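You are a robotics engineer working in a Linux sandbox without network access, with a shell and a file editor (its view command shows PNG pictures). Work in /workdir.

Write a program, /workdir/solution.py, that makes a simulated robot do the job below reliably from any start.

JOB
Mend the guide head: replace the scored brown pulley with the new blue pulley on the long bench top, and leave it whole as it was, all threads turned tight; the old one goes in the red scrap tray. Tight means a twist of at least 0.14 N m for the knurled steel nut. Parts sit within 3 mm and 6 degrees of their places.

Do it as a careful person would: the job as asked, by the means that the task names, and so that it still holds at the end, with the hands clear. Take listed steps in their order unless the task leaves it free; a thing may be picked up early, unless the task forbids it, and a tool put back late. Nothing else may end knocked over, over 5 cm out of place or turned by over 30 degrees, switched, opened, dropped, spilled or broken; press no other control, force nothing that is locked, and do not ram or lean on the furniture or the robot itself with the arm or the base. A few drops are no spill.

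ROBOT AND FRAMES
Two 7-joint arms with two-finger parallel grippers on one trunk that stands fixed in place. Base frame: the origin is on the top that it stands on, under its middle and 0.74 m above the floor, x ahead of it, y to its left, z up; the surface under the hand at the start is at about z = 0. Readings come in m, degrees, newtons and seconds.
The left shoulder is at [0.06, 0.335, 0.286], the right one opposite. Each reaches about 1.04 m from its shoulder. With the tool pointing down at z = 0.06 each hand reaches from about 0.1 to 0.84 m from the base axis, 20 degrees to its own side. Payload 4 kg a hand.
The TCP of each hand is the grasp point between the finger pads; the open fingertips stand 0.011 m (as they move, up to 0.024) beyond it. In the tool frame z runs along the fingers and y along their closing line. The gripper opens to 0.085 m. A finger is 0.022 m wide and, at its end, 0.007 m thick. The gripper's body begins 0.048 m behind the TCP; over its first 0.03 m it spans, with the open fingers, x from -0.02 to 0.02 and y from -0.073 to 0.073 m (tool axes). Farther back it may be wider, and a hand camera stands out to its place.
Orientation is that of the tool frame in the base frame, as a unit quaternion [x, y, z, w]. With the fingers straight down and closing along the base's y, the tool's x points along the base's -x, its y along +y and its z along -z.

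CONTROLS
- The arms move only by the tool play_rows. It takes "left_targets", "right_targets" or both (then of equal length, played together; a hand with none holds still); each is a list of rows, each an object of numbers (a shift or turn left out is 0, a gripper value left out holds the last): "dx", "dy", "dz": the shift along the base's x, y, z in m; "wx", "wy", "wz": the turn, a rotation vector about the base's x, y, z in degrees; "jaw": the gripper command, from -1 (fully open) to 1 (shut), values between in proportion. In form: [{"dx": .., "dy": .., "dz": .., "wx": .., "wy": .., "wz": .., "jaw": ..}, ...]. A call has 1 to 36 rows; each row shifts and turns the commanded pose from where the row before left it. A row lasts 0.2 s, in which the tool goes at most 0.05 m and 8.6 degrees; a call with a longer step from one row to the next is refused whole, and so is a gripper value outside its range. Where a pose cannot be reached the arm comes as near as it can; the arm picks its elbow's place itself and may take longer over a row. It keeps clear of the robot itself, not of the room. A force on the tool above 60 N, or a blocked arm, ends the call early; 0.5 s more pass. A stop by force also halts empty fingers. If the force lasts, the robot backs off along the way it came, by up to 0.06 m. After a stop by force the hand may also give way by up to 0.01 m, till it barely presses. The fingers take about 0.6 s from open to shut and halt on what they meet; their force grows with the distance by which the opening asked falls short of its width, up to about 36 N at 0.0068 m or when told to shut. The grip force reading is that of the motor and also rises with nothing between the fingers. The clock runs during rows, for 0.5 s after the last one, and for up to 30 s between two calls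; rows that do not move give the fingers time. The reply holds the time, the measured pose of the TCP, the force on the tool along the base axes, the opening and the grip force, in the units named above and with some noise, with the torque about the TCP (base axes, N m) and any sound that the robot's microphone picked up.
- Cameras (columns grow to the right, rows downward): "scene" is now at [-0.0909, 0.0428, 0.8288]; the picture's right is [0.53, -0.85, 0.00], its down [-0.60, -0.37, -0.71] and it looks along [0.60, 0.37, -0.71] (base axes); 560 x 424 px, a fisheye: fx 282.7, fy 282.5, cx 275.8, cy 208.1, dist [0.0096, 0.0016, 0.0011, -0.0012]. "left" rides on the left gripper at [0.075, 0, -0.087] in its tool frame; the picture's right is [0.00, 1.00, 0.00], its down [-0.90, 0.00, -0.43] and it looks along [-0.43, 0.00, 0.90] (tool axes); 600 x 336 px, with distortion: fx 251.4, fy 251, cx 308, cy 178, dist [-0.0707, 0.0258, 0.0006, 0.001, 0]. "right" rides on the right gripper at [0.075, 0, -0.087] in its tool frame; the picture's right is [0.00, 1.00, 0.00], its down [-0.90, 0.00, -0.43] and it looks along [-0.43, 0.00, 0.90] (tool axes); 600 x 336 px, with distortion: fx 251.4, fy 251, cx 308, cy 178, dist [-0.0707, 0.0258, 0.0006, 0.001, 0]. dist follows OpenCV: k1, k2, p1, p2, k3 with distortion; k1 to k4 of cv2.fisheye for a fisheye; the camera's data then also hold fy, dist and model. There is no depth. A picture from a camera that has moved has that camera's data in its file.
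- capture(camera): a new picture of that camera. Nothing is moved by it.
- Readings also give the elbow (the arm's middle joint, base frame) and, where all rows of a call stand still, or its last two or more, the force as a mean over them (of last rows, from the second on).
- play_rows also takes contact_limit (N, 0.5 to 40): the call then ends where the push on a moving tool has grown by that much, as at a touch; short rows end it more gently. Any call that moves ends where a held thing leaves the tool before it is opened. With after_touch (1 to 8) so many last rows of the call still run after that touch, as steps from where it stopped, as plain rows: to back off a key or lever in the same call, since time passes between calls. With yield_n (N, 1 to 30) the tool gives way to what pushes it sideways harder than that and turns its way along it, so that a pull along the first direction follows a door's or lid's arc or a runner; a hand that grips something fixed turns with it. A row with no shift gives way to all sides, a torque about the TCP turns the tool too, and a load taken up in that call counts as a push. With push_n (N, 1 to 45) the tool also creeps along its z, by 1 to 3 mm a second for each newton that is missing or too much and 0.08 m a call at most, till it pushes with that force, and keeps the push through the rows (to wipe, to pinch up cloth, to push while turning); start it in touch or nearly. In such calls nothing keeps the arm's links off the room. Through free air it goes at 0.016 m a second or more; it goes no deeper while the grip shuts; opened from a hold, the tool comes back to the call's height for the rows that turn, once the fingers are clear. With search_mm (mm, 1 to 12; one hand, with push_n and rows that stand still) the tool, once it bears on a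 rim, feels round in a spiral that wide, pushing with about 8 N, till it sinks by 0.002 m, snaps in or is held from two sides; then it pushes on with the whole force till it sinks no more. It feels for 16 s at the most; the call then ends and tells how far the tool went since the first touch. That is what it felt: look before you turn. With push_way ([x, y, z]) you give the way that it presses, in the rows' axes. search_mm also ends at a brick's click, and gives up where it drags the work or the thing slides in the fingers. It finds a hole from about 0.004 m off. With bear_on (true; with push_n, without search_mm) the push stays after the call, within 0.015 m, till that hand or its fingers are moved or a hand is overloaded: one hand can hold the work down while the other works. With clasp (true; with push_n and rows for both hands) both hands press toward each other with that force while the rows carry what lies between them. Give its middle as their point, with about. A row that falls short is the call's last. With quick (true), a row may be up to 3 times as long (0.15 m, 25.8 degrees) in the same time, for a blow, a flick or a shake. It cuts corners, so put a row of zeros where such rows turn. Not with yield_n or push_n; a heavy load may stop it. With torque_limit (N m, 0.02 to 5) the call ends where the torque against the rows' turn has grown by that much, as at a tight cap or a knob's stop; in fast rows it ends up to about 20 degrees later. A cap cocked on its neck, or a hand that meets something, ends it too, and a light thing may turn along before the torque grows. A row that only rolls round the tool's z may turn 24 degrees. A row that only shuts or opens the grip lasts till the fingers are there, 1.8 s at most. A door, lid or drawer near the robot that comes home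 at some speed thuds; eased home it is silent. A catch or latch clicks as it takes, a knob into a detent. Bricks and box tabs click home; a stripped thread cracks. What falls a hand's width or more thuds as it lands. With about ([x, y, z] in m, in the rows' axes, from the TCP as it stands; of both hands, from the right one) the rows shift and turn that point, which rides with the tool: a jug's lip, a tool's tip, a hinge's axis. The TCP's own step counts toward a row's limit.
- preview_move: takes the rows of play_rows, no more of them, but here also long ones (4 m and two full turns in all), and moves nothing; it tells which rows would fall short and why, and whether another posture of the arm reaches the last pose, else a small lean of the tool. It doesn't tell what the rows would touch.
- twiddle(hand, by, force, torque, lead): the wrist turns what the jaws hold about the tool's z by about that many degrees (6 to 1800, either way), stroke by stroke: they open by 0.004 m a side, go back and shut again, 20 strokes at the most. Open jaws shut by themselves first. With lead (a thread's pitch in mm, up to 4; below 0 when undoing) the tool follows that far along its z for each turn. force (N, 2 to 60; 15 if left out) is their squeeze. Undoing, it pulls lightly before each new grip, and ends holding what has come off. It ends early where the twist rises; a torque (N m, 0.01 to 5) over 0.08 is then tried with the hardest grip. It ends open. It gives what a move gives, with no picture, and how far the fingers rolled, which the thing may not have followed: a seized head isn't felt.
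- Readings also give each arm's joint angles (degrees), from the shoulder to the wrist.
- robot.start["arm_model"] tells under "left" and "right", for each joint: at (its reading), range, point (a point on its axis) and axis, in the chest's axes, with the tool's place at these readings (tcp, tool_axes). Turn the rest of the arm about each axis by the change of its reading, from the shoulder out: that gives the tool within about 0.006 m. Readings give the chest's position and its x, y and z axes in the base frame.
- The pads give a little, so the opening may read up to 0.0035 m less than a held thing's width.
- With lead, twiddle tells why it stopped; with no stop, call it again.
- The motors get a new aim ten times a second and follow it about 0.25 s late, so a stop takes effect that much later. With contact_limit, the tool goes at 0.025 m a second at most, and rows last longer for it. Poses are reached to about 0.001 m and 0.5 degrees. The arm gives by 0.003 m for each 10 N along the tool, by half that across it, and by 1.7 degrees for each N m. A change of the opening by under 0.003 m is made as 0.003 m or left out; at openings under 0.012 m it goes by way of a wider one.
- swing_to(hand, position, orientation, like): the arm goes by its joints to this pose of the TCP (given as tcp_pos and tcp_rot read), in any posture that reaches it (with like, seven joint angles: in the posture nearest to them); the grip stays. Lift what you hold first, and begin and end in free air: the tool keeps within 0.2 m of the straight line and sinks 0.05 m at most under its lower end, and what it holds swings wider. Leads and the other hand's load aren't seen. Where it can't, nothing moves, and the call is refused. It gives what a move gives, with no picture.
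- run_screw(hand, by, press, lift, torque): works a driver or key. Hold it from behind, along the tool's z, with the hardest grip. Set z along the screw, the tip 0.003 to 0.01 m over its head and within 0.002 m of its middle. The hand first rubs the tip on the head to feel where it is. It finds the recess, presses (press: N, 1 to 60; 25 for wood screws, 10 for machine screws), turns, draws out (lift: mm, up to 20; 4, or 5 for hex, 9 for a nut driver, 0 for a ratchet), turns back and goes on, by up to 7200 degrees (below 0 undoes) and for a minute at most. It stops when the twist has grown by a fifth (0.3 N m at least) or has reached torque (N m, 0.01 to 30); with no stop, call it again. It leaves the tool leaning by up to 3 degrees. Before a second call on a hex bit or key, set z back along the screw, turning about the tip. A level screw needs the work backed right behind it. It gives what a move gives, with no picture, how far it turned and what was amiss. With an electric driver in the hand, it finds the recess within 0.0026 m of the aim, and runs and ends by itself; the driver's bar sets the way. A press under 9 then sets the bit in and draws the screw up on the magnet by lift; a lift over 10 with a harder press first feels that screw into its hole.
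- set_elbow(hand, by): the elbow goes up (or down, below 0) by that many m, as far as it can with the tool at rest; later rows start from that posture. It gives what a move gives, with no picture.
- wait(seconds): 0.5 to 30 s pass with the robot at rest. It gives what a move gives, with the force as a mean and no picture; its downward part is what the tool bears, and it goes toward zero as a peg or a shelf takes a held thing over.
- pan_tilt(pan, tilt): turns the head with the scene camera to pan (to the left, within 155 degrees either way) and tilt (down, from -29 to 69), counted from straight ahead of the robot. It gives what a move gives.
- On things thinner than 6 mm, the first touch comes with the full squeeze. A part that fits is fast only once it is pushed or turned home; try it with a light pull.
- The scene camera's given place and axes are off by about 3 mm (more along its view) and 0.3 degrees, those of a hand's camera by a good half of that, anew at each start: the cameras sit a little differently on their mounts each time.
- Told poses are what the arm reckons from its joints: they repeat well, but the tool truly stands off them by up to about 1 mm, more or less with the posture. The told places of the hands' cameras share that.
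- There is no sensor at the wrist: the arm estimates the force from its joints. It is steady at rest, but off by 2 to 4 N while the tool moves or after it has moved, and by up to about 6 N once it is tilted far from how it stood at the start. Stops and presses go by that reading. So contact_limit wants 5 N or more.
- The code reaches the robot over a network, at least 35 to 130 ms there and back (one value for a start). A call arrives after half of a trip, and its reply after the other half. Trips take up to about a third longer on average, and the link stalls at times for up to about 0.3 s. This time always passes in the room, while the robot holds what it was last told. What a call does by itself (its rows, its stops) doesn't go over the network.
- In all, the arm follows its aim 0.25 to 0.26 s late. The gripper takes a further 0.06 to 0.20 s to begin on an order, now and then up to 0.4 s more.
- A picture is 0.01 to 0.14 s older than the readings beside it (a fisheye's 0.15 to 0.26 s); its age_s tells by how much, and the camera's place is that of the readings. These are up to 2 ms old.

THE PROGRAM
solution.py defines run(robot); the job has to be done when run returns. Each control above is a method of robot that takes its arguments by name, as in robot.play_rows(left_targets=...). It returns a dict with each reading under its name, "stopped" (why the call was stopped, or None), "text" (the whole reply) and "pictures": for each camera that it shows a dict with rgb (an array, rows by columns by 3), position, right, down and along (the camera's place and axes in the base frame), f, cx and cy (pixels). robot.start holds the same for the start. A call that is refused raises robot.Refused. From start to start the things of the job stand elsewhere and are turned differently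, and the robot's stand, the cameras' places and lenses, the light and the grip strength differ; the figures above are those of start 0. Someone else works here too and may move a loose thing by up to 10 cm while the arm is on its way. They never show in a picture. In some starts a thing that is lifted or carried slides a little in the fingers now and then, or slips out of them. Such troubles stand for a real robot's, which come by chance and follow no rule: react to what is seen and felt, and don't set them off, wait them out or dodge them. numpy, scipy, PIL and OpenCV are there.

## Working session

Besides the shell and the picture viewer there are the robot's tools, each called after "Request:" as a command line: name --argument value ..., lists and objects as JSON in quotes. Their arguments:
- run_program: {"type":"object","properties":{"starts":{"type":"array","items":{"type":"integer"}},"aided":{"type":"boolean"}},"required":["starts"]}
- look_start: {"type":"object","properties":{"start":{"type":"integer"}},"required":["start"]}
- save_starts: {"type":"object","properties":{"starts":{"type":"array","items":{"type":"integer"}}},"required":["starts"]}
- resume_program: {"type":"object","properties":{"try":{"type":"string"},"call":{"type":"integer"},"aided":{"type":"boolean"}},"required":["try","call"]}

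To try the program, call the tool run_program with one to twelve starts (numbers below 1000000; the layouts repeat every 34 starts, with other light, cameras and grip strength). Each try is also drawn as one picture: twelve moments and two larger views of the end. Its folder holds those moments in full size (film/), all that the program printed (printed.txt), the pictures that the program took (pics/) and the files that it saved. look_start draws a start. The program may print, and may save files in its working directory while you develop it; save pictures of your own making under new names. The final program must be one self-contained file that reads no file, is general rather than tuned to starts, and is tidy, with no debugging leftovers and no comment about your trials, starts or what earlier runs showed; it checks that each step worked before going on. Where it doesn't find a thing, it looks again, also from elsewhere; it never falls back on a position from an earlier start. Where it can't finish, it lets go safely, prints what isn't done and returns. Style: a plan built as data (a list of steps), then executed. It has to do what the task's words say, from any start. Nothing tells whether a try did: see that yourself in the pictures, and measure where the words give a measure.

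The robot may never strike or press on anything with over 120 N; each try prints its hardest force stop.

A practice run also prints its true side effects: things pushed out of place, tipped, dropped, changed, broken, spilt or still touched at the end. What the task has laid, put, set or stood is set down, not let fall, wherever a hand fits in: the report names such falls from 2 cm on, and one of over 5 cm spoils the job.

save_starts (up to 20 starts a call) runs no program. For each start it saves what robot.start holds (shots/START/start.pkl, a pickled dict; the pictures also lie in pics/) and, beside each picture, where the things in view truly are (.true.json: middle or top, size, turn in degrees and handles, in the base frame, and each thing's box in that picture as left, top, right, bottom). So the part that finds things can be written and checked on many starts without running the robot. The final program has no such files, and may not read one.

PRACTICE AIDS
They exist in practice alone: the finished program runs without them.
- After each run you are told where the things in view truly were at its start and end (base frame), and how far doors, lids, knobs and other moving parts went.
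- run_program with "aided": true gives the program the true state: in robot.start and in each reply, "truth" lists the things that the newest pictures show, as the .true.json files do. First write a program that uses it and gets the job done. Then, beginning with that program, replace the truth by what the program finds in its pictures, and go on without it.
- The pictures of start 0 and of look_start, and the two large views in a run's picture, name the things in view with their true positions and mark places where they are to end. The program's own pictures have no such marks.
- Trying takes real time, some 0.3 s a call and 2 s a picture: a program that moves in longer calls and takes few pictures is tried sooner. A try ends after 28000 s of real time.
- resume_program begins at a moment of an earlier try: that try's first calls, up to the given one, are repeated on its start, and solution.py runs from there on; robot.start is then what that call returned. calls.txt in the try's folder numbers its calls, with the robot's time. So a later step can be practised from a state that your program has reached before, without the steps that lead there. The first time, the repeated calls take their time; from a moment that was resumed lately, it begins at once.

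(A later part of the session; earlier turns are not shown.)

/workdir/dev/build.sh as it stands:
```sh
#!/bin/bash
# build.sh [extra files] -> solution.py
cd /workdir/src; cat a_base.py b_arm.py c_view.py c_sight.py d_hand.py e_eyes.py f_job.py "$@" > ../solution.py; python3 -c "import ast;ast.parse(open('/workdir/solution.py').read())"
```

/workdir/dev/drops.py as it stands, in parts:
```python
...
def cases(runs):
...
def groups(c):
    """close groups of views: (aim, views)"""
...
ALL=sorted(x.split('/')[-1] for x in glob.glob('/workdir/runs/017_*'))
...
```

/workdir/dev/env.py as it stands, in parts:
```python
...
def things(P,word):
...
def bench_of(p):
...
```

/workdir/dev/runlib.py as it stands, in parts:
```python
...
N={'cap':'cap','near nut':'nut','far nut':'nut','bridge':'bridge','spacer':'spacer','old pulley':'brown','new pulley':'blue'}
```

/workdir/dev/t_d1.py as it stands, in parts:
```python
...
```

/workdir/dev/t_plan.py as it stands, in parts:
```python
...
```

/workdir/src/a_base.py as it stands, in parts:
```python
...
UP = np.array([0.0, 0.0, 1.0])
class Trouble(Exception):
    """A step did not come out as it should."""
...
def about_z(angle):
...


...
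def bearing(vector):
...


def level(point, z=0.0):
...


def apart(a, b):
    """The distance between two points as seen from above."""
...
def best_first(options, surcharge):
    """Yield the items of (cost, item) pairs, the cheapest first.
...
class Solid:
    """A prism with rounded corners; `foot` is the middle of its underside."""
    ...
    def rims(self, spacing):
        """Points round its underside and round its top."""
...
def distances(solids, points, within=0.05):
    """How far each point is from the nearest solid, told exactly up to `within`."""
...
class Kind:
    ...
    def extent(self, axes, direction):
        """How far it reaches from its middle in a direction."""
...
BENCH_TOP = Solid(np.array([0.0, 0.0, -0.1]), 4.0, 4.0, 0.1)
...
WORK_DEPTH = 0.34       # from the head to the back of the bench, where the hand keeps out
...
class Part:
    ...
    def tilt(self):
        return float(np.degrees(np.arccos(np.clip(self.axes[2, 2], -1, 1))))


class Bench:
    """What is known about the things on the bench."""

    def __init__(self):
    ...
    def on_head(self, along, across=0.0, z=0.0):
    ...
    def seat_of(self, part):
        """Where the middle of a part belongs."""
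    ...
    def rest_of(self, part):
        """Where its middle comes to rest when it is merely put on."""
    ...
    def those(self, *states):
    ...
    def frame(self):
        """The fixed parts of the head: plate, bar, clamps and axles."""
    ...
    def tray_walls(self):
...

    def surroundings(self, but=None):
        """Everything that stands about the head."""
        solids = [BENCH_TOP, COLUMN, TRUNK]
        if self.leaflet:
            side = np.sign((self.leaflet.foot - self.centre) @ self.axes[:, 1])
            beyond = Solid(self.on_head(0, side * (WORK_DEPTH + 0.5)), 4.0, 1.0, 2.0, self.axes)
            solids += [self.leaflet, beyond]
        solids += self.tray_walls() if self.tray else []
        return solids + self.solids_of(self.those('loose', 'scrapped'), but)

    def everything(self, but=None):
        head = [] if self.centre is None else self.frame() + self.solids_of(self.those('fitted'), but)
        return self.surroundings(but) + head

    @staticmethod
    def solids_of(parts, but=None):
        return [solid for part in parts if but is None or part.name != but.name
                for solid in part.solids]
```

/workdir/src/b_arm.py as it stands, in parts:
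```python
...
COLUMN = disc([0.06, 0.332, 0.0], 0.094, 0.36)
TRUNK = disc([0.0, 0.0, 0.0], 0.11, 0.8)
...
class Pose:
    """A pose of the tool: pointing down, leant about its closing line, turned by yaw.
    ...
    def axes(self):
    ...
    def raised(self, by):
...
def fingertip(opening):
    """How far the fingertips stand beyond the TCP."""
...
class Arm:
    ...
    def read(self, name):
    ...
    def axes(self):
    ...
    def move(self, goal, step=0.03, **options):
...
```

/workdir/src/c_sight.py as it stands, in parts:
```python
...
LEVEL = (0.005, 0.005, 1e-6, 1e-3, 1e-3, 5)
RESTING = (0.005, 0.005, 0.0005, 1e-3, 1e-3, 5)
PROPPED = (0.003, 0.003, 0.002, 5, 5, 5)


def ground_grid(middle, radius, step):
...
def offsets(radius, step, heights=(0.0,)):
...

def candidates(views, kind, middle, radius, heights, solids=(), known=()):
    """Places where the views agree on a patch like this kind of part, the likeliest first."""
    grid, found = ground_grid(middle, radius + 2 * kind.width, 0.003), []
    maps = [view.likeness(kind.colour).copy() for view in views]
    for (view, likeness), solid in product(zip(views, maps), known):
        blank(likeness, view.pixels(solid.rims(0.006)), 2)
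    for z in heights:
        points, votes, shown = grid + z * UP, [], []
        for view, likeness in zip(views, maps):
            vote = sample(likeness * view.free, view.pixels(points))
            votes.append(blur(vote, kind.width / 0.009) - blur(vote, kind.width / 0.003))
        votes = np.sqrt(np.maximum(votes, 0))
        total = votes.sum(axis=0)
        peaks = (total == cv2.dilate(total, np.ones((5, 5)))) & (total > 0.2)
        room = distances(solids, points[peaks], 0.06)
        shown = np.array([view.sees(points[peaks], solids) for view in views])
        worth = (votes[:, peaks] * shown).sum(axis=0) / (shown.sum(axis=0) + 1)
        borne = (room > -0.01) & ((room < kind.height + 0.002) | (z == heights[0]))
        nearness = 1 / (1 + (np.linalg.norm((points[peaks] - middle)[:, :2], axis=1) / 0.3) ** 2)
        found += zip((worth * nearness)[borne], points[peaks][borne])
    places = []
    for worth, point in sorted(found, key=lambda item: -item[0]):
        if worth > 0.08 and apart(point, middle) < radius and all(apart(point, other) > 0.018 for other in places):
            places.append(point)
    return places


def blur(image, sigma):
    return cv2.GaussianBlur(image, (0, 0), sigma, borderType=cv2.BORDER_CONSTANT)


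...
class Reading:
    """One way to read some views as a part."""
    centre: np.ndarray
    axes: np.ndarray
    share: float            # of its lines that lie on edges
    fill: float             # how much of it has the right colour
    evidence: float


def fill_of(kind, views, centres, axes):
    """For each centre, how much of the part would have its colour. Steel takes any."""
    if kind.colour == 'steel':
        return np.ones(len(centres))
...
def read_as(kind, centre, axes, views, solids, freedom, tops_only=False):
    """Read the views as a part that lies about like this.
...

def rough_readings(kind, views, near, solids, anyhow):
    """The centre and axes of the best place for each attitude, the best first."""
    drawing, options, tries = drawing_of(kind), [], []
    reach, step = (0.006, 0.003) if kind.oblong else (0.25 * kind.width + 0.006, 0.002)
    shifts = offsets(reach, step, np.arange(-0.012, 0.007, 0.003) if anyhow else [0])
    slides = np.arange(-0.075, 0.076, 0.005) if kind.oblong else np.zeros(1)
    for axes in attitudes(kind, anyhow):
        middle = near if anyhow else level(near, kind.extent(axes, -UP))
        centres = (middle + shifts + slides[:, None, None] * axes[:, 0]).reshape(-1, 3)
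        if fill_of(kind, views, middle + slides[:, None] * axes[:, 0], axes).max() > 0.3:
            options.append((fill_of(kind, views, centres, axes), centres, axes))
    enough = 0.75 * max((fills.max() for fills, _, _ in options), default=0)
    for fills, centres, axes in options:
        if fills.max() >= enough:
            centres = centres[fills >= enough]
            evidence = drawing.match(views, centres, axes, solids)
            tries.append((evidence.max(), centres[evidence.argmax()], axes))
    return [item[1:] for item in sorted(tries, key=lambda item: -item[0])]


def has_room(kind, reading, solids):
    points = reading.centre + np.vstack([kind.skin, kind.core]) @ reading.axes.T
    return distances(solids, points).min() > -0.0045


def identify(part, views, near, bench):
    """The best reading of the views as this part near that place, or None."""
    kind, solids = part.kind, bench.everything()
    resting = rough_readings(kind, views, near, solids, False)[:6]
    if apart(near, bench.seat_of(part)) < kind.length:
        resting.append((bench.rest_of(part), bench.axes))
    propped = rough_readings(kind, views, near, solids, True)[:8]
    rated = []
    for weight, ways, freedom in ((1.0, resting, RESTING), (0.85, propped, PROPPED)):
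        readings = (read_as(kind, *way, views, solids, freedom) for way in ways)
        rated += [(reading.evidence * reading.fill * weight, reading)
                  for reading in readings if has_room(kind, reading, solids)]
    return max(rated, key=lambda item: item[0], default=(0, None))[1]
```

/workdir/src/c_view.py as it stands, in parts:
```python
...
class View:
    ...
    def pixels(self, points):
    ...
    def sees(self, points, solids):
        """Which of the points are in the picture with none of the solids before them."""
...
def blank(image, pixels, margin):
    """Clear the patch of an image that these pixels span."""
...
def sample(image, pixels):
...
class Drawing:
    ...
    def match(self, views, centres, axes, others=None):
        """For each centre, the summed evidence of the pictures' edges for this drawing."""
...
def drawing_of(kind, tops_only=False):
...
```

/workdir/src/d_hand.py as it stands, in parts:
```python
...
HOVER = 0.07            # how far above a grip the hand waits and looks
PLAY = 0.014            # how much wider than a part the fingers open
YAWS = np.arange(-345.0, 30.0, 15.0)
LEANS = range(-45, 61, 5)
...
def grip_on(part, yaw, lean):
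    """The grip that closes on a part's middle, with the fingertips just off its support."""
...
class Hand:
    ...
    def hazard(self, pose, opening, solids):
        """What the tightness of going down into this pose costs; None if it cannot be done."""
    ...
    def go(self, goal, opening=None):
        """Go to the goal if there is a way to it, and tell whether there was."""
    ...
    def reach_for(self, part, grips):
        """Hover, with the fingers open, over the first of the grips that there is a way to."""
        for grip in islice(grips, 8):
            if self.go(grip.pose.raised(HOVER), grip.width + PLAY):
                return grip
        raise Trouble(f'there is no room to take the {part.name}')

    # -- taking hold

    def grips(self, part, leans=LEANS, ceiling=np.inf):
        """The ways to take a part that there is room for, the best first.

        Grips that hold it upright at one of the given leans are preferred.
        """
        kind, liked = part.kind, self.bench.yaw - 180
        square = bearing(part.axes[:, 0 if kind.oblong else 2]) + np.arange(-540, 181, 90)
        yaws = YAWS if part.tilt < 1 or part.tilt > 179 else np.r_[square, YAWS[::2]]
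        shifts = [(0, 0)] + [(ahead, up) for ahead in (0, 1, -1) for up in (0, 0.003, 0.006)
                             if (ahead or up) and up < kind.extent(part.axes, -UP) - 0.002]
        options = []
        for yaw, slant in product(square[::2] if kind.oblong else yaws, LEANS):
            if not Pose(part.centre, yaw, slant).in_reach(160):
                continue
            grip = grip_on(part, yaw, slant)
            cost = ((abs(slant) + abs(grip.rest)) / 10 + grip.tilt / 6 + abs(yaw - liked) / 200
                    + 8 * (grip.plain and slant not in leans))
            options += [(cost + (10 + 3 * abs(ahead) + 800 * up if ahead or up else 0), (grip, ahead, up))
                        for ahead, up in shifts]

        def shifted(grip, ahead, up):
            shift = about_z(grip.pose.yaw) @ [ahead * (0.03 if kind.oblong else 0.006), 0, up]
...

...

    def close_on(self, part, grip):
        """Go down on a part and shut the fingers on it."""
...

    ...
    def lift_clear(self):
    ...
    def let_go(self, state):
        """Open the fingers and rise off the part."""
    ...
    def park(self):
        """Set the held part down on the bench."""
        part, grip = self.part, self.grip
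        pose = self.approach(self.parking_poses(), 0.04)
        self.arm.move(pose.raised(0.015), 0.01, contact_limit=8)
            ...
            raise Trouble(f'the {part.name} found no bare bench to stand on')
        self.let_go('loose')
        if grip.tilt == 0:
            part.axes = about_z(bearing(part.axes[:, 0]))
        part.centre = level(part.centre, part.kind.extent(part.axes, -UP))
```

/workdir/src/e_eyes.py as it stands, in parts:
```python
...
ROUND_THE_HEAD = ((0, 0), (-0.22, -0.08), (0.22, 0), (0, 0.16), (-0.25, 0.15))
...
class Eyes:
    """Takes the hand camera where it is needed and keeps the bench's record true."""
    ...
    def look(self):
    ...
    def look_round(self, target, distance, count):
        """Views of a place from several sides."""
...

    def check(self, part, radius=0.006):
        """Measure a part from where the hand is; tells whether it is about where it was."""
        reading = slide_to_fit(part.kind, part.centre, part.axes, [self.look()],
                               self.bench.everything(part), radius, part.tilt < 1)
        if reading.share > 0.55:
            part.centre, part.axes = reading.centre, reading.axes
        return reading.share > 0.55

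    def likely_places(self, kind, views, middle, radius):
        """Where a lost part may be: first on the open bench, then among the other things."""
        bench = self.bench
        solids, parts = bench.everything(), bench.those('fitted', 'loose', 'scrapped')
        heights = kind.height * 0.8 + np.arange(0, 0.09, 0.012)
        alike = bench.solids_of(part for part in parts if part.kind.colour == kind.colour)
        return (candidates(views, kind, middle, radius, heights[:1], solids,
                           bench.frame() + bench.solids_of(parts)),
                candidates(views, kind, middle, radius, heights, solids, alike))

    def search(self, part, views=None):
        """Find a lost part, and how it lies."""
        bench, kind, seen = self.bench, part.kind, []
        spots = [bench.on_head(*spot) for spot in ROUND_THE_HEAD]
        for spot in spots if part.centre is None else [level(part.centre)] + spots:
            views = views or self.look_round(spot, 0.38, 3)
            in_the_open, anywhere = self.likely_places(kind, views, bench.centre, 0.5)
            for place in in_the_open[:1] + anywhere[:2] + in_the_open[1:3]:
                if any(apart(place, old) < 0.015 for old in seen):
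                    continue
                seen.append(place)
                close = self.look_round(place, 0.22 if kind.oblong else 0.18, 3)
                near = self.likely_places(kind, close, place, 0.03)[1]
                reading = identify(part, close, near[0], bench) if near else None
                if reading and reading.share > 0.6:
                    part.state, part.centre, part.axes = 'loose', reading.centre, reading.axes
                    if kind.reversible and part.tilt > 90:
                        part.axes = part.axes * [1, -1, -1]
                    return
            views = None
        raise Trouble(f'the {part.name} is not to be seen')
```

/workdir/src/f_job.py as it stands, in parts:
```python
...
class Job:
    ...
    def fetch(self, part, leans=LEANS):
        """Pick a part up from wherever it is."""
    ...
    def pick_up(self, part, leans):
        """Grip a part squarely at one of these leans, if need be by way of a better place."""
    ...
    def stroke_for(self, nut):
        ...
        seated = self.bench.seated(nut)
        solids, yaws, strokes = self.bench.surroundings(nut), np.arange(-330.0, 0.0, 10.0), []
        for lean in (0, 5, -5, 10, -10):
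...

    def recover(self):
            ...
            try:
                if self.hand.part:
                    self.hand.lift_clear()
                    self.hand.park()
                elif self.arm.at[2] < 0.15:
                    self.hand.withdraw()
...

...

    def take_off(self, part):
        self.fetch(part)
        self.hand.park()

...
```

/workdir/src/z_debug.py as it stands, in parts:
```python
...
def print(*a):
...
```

```bash
cd /workdir; python3 - <<'E'
p='src/c_sight.py'; s=open(p).read()
old=s[s.index("def candidates("):s.index("def blur(")]
new='''def candidates(views, kind, middle, radius, heights, solids=(), known=()):
    """Places where the views agree on a patch like this kind of part, the likeliest first."""
    grid, found = ground_grid(middle, radius + 2 * kind.width, 0.003), []
    maps = [view.likeness(kind.colour) * view.free for view in views]
    for (view, likeness), solid in product(zip(views, maps), known):
        blank(likeness, view.pixels(solid.rims(0.006)), 2)
    for z in heights:
        votes = [sample(likeness, view.pixels(grid + z * UP)) for view, likeness in zip(views, maps)]
        votes = np.array([blur(vote, kind.width / 0.009) - blur(vote, kind.width / 0.003) for vote in votes])
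        votes = np.sqrt(np.maximum(votes, 0))
        total = votes.sum(axis=0)
        peaks = (total == cv2.dilate(total, np.ones((5, 5)))) & (total > 0.2)
        points = grid[peaks] + z * UP
        room, away = distances(solids, points, 0.06), np.linalg.norm(grid[peaks] - level(middle), axis=1)
        shown = np.array([view.sees(points, solids) for view in views])
        worth = (votes[:, peaks] * shown).sum(axis=0) / (shown.sum(axis=0) + 1)
        borne = (room < kind.height + 0.002) | (z == heights[0])
        kept = borne & (worth > 0.08) & (away < radius)
        found += zip((worth / (1 + 2 * (away / radius) ** 2))[kept], points[kept])
    places = []
    for _, point in sorted(found, key=lambda item: -item[0]):
        if all(apart(point, other) > 0.018 for other in places):
            places.append(point)
    return places


'''
s=s.replace(old,new)
s=s.replace('''    fill: float             # how much of it has the right colour
    evidence: float
''','''    fill: float             # how much of it has the right colour
    evidence: float

    @property
    def credible(self):
        return self.share > 0.52 and self.fill > 0.5 and self.evidence > 0
''')
s=s.replace('''def rough_readings(''','''def read_again(part, view, solids, radius):
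    """Read a view as a part that has at most slid a little from where it was."""
    kind, upright = part.kind, part.tilt < 1
    drawing, centres = drawing_of(kind, upright), part.centre + offsets(radius, 0.0007)
    turns = (0,) if upright and not kind.oblong else (0, -2, 2, -4, 4)
    tries = [(drawing.match([view], centres, about_z(turn) @ part.axes, solids), turn) for turn in turns]
    evidence, turn = max(tries, key=lambda item: item[0].max())
    return read_as(kind, centres[evidence.argmax()], about_z(turn) @ part.axes, [view], solids, LEVEL, upright)


def rough_readings(''')
s=s.replace("kind, solids = part.kind, bench.everything()\n    resting","kind, solids = part.kind, bench.fixed()\n    resting")
s=s.replace("reading.evidence * reading.fill * weight","reading.evidence * reading.share * reading.fill * weight")
s=s.replace("for reading in readings if has_room(kind, reading, solids)]","for reading in readings if reading.credible and has_room(kind, reading, solids)]")
s=s.replace("The best reading of the views","The best credible reading of the views")
open(p,'w').write(s)

p='src/a_base.py'; s=open(p).read()
old=s[s.index("    def surroundings("):s.index("    @staticmethod")]
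new='''    def surroundings(self):
        """What stands about the head, loose parts aside."""
        solids = [BENCH_TOP, COLUMN, TRUNK] + (self.tray_walls() if self.tray else [])
        if self.leaflet:
            side = np.sign((self.leaflet.foot - self.centre) @ self.axes[:, 1])
            beyond = Solid(self.on_head(0, side * (WORK_DEPTH + 0.5)), 4.0, 1.0, 2.0, self.axes)
            solids += [self.leaflet, beyond]
        return solids

    def fixed(self, but=None):
        head = [] if self.centre is None else self.frame() + self.solids_of(self.those('fitted'), but)
        return self.surroundings() + head

    def everything(self, but=None):
        return self.fixed(but) + self.solids_of(self.those('loose', 'scrapped'), but)

'''
s=s.replace(old,new)
open(p,'w').write(s)

p='src/e_eyes.py'; s=open(p).read()
old=s[s.index("    def check(self"):]
new='''    def check(self, part, radius=0.006):
        """Measure a part from where the hand is; tells whether it is about where it was."""
        reading = read_again(part, self.look(), self.bench.everything(part), radius)
        if reading.credible:
            part.centre, part.axes = reading.centre, reading.axes
        return reading.credible

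    def likely_places(self, kind, views, middle, radius):
        """Where a lost part may be: first on the open bench, then among the other things."""
        bench = self.bench
        parts = bench.those('fitted', 'loose', 'scrapped')
        heights = kind.height * 0.8 + np.arange(0, 0.09, 0.012)
        alike = bench.solids_of(part for part in parts if part.kind.colour == kind.colour)
        return (candidates(views, kind, middle, radius, heights[:1], bench.fixed(),
                           bench.frame() + bench.solids_of(parts)),
                candidates(views, kind, middle, radius, heights, bench.fixed(), alike))

    def examine(self, part, place):
        """Look closely at a place; tells whether the part lies there, and notes how."""
        bench, kind = self.bench, part.kind
        views = self.look_round(place, 0.22 if kind.oblong else 0.18, 3)
        if len(views) < 2:
            return False
        twins = bench.solids_of(other for other in bench.those('loose') if other.kind.colour == kind.colour)
        for near in self.likely_places(kind, views, place, 0.02 + kind.length / 2)[1][:3]:
            reading = identify(part, views, near, bench)
            if reading and has_room(kind, reading, twins):
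                for shoved in bench.those('loose'):
                    shoved.state = 'loose' if has_room(kind, reading, shoved.solids) else 'lost'
                part.state, part.centre, part.axes = 'loose', reading.centre, reading.axes
                if kind.reversible and part.tilt > 90:
                    part.axes = part.axes * [1, -1, -1]
                return True
        return False

    def search(self, part, views=None):
        """Find a lost part, and how it lies."""
        bench, seen = self.bench, []
        spots = [bench.on_head(*spot) for spot in ROUND_THE_HEAD]
        for spot in spots if part.centre is None else [level(part.centre)] + spots:
            views = views or self.look_round(spot, 0.38, 3)
            fresh = [[place for place in places if all(apart(place, old) > 0.015 for old in seen)]
                     for places in self.likely_places(part.kind, views, spot, 0.45)]
            for place in fresh[0][:1] + fresh[1][:2] + fresh[0][1:3]:
                if all(apart(place, old) > 0.015 for old in seen):
                    seen.append(place)
                    if self.examine(part, place):
                        return
            views = None
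        raise Trouble(f'the {part.name} is not to be seen')
'''
s=s.replace(old,new)
open(p,'w').write(s)
p='src/f_job.py'; s=open(p).read()
s=s.replace("solids, yaws, strokes = self.bench.surroundings(nut), np.arange(-330.0, 0.0, 10.0), []","solids, yaws, strokes = self.bench.surroundings(), np.arange(-330.0, 0.0, 10.0), []")
open(p,'w').write(s)
E
cat > dev/t_d2.py <<'E'
exec(open('/workdir/dev/env.py').read()); exec(open('/workdir/dev/drops.py').read())
from multiprocessing import Pool
C=cases(ALL)
def one(i):
    c=C[i]; out=[]
    if c['truth'] is None: return []
    for a,d,V,k in groups(c):
        if d>0.3: continue
        b=bench_of(c['pics'][0]); part=b.parts[c['name']]; kind=part.kind
        T=things(c['pics'][k:k+3],N[c['name']]); t=min(T,key=lambda x:apart(x['centre'],c['truth']['centre'])) if T else c['truth']
        e=Eyes.__new__(Eyes); e.bench=b; e.look_round=lambda *a:V
        real=apart(a,t['centre'])<(0.085 if kind.oblong else 0.03)
        if real==("fake" in sys.argv): continue
        t0=time.time(); R=[]
        def spy(*a):
            R.append(_identify(*a)); return R[-1]
        globals()['identify']=spy
        ok=e.examine(part,a); r=R[-1] if ok else None
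        tt=min(t['tilt'],180-t['tilt']) if kind.reversible else t['tilt']
        good=ok and np.linalg.norm(part.centre-t['centre'])<0.003 and abs(part.tilt-tt)<8
        out.append((good,ok,f"{i}:{k} {c['name']} t{t['tilt']} z{t['centre'][2]} n{len(R)} "+(f"err {((r.centre-t['centre'])*1e3).round(1)} t{part.tilt:.0f} s{r.share:.2f} f{r.fill:.2f} ev {r.evidence:.0f}" if r else 'None')+f" {time.time()-t0:.1f}s"))
    return out
_identify=identify
I=[int(x) for x in sys.argv[1:] if x.isdigit()] or range(len(C)); n=m=0
with Pool(2) as p:
    for o in p.imap(one,I):
        for good,ok,l in o:
            n+=1
            if (ok if 'fake' in sys.argv else not good): m+=1; print(l,flush=True)
print(m,'of',n)
E
python3 dev/t_d1.py; OMP_NUM_THREADS=1 python3 dev/t_d2.py
```

```text
cap #0^:-,0 #1:0,0 #11^:-,0 #12^:-,0 #19:0,0 #20:0,0 #37^:-,0 #38:0,0 #46^:-,0 #47:0,0
nut #2:6,25 #3:0,1 #4^:-,0 #5:1,4 #14:0,0 #22^:-,0 #29:0,0 #30:0,0 #31^:-,0 #40:0,0 #48:7,20 #49:0,2
bridge #6:0,0 #7:0,0 #23:0,0 #24:0,0 #32^:8,0 #33^:3,0 #41:0,0 #50:0,0 #51:0,0
spacer #8:1,5 #25:0,3 #34:0,0 #42:0,5 #43^:-,0 #52:1,1 #53^:-,1
pulley #9:0,0 #10:0,0 #17:0,0 #18^:-,0 #26:0,0 #35:0,0 #36:-,- #44^:-,0 #45:0,0 #54^:-,0 #55:2,2
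0.34429240226745605
7:6 bridge t17 z0.02 n3 None 40.0s
31:36 near nut t180 z0.027 n1 err [ 0.6  0.5 -7.1] t2 s0.55 f1.00 ev 40 4.9s
49:3 near nut t49 z0.012 n2 None 9.7s
49:30 near nut t49 z0.012 n1 err [-18.8 -22.3  -0.7] t90 s0.83 f1.00 ev 58 4.7s
4 of 66
```

```bash
cd /workdir; OMP_NUM_THREADS=1 timeout 570 python3 dev/t_d2.py fake
```

```text
5:3 near nut t90 z0.013 n1 err [-123.1  -30.6   -0.8] t90 s0.58 f1.00 ev 27 4.9s
5:15 near nut t90 z0.013 n3 err [-432.9 -118.6   75.3] t91 s0.60 f1.00 ev 17 8.3s
5:23 near nut t90 z0.013 n1 err [-123.   -30.7   -0.7] t90 s0.61 f1.00 ev 26 4.9s
```

```bash
cd /workdir; python3 - <<'E'
p='src/c_sight.py'; s=open(p).read()
old=s[s.index("def has_room("):]
new='''def identify(part, views, near, bench):
    """The best credible reading of the views as this part near that place, or None."""
    kind, solids = part.kind, bench.everything()
    resting = rough_readings(kind, views, near, solids, False)[:6]
    if apart(near, bench.seat_of(part)) < kind.length:
        resting.append((bench.rest_of(part), bench.axes))
    propped = rough_readings(kind, views, near, solids, True)[:8]
    rated = []
    for weight, ways, freedom in ((1.0, resting, RESTING), (0.85, propped, PROPPED)):
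        for way in ways:
            reading = read_as(kind, *way, views, solids, freedom)
            placed = replace(part, centre=reading.centre, axes=reading.axes)
            if (reading.credible and reading.evidence > 20
                    and placed.gap_to(solids) < 0.005 and placed.gap_to(bench.fixed()) > -OVERLAP):
                rated.append((reading.evidence * reading.share * reading.fill * weight, placed))
    return max(rated, key=lambda item: item[0], default=(0, None))[1]
'''
s=s.replace(old,new).replace('''"""The best credible reading of the views as this part near that place, or None."""''','''"""The part as the views show it near that place, borne by something; or None."""''')
s=s.replace("PROPPED = (0.003, 0.003, 0.002, 5, 5, 5)\n","PROPPED = (0.003, 0.003, 0.002, 5, 5, 5)\nOVERLAP = 0.0045        # how far two things may seem to reach into each other\n")
s=s.replace("return self.share > 0.52 and self.fill > 0.5 and self.evidence > 0","return self.share > 0.52 and self.fill > 0.5")
open(p,'w').write(s)
p='src/a_base.py'; s=open(p).read()
s=s.replace('''        return float(np.degrees(np.arccos(np.clip(self.axes[2, 2], -1, 1))))
''','''        return float(np.degrees(np.arccos(np.clip(self.axes[2, 2], -1, 1))))

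    def gap_to(self, solids):
        points = self.centre + np.vstack([self.kind.skin, self.kind.core]) @ self.axes.T
        return distances(solids, points).min()
''')
open(p,'w').write(s)
p='src/e_eyes.py'; s=open(p).read()
s=s.replace("parts = bench.those('fitted', 'loose', 'scrapped')\n","solids, parts = bench.everything(), bench.those('fitted', 'loose', 'scrapped')\n")
s=s.replace("heights[:1], bench.fixed(),","heights[:1], solids,").replace("heights, bench.fixed(), alike","heights, solids, alike")
old=s[s.index("            reading = identify("):s.index("                if kind.reversible and part.tilt")]
s=s.replace(old,'''            found = identify(part, views, near, bench)
            if found and found.gap_to(twins) > -OVERLAP:
                for shoved in bench.those('loose'):
                    shoved.state = 'loose' if found.gap_to(shoved.solids) > -OVERLAP else 'lost'
                part.state, part.centre, part.axes = 'loose', found.centre, found.axes
''')
open(p,'w').write(s)
E
sed -i 's/ s{r.share:.2f} f{r.fill:.2f} ev {r.evidence:.0f}//' dev/t_d2.py; OMP_NUM_THREADS=1 python3 dev/t_d2.py
```

```text
7:6 bridge t17 z0.02 n2 err [ -7.4   5.  -15.3] t6 40.8s
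24:27 bridge t0 z0.005 n1 err [-1.2  0.5  2.8] t27 15.9s
49:3 near nut t49 z0.012 n3 None 13.3s
49:30 near nut t49 z0.012 n1 err [-18.7 -22.   -0.8] t90 3.3s
4 of 66
```

```bash
cd /workdir; python3 - <<'E'
p='src/d_hand.py'; s=open(p).read()
s=s.replace('''    def close_on(self, part, grip):''','''    def drag(self, part):
        """Draw a part that cannot be gripped toward free room, with the fingertips on its top."""
        arm, solids = self.arm, self.bench.everything(part)
        around = [solid for solid in solids if solid is not BENCH_TOP]
        skin = part.centre + part.kind.skin @ part.axes.T
        top, options = skin[skin[:, 2] > skin[:, 2].max() - 0.002].mean(axis=0), []
        for angle in range(0, 360, 20):
            way = about_z(angle)[:, 0]
            gaps = [replace(part, centre=part.centre + far * way + 0.003 * UP).gap_to(around)
                    for far in np.linspace(0, DRAG, 5)]
            cost = 200 * (min(gaps[0], 0.003) - min(gaps) - gaps[-1])
            cost += 2 * part.kind.oblong * abs(way @ part.axes[:, 0])
            for yaw, lean in product(YAWS[::2], (0, 15, -15, 30, -30, 45)):
                pose = Pose(top, yaw, lean)
                pose = pose.shifted(-pose.axes @ [-0.011 * np.sign(lean), 0, fingertip(0)])
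                options.append((cost + abs(lean) / 15, (pose, DRAG * way)))

        def hazards(option):
            costs = [self.hazard(option[0].shifted(shift), 0.0, solids) for shift in (0, option[1])]
            return None if None in costs else sum(costs)

        for pose, shift in islice(best_first(options, hazards), 8):
            if self.go(pose.raised(0.03), 0.0):
                if arm.move(pose.raised(-0.006), 0.003, contact_limit=5):
                    arm.move(arm.pose.raised(-0.002))
                    arm.move(arm.pose.shifted(shift), 0.004, contact_limit=15)
                arm.move(arm.pose.raised(HOVER))
                self.mishaps.append(pose)
                part.centre = part.centre + shift
                break
        part.state = 'lost'

    def close_on(self, part, grip):''')
s=s.replace("YAWS = np.arange","DRAG = 0.04             # how far a part is drawn out of a tight place\nYAWS = np.arange",1)
s=s.replace('''        """Hover, with the fingers open, over the first of the grips that there is a way to."""
        for grip in islice(grips, 8):
            if self.go(grip.pose.raised(HOVER), grip.width + PLAY):
                return grip
''','''        """Hover, with the fingers open, over the first of the grips that there is a way to."""
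        for grip in islice(grips, 8):
            if self.go(grip.pose.raised(HOVER), grip.width + PLAY):
                return grip
        if part.state == 'loose':
            self.drag(part)
''')
s=s.replace("""            grip = grip_on(part, yaw, slant)
            cost = (""","""            grip = grip_on(part, yaw, slant)
            if kind.oblong and grip.tilt > 0:
                continue
            cost = (""")
s=s.replace('''        """Set the held part down on the bench."""
        part, grip = self.part, self.grip
''','''        """Set the held part down on the bench. Unless it was held squarely it has to be found anew."""
        part, grip = self.part, self.grip
''')
s=s.replace('''        self.let_go('loose')
        if grip.tilt == 0:
            part.axes = about_z(bearing(part.axes[:, 0]))
        part.centre = level(part.centre, part.kind.extent(part.axes, -UP))
''','''        self.let_go('loose' if grip.plain else 'lost')
        part.centre, part.axes = level(part.centre, part.kind.height / 2), about_z(bearing(part.axes[:, 0]))
''')
open(p,'w').write(s)
p='src/f_job.py'; s=open(p).read()
s=s.replace('''    def take_off(self, part):
        self.fetch(part)
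''','''    def take_off(self, part):
        self.pick_up(part, LEANS)
''')
s=s.replace('''                if self.hand.part:
                    self.hand.lift_clear()
''','''                if self.hand.part:
                    self.hand.grip = replace(self.hand.grip, plain=False)
                    self.hand.lift_clear()
''')
open(p,'w').write(s)
E
python3 dev/t_plan.py 0 10 18 | tail -5; dev/build.sh z_debug.py
```

```text
0 4s rows1199 views3 cap@0.04,0.08 far nu@0.06,-0.10 near n@-0.12,-0.10 bridge@0.08,0.14 spacer@0.14,-0.08
10 3s rows1525 views3 cap@-0.04,-0.10 far nu@0.06,0.10 [near nut y-230 l-10 True] near n@-0.12,-0.12 bridge@0.12,0.14 [spacer y-135 l-5 True] spacer@0.12,-0.08 [old pulley y-135 l-5 True] [new pulley y-210 l-5 True] [spacer y-135 l-5 True] [near nut y-135 l-10 True]
18 4s rows1622 views3 cap@0.04,-0.08 far nu@0.06,0.10 [near nut y-230 l-10 True] near n@-0.16,-0.12 bridge@0.12,0.14 [spacer y-135 l-5 True] spacer@0.12,-0.08 [old pulley y-135 l-5 True] [new pulley y-240 l-20 True] new pu@-0.24,-0.14 [new pulley y-135 l-5 True] [spacer y-135 l-5 True] [near nut y-135 l-10 True]
```

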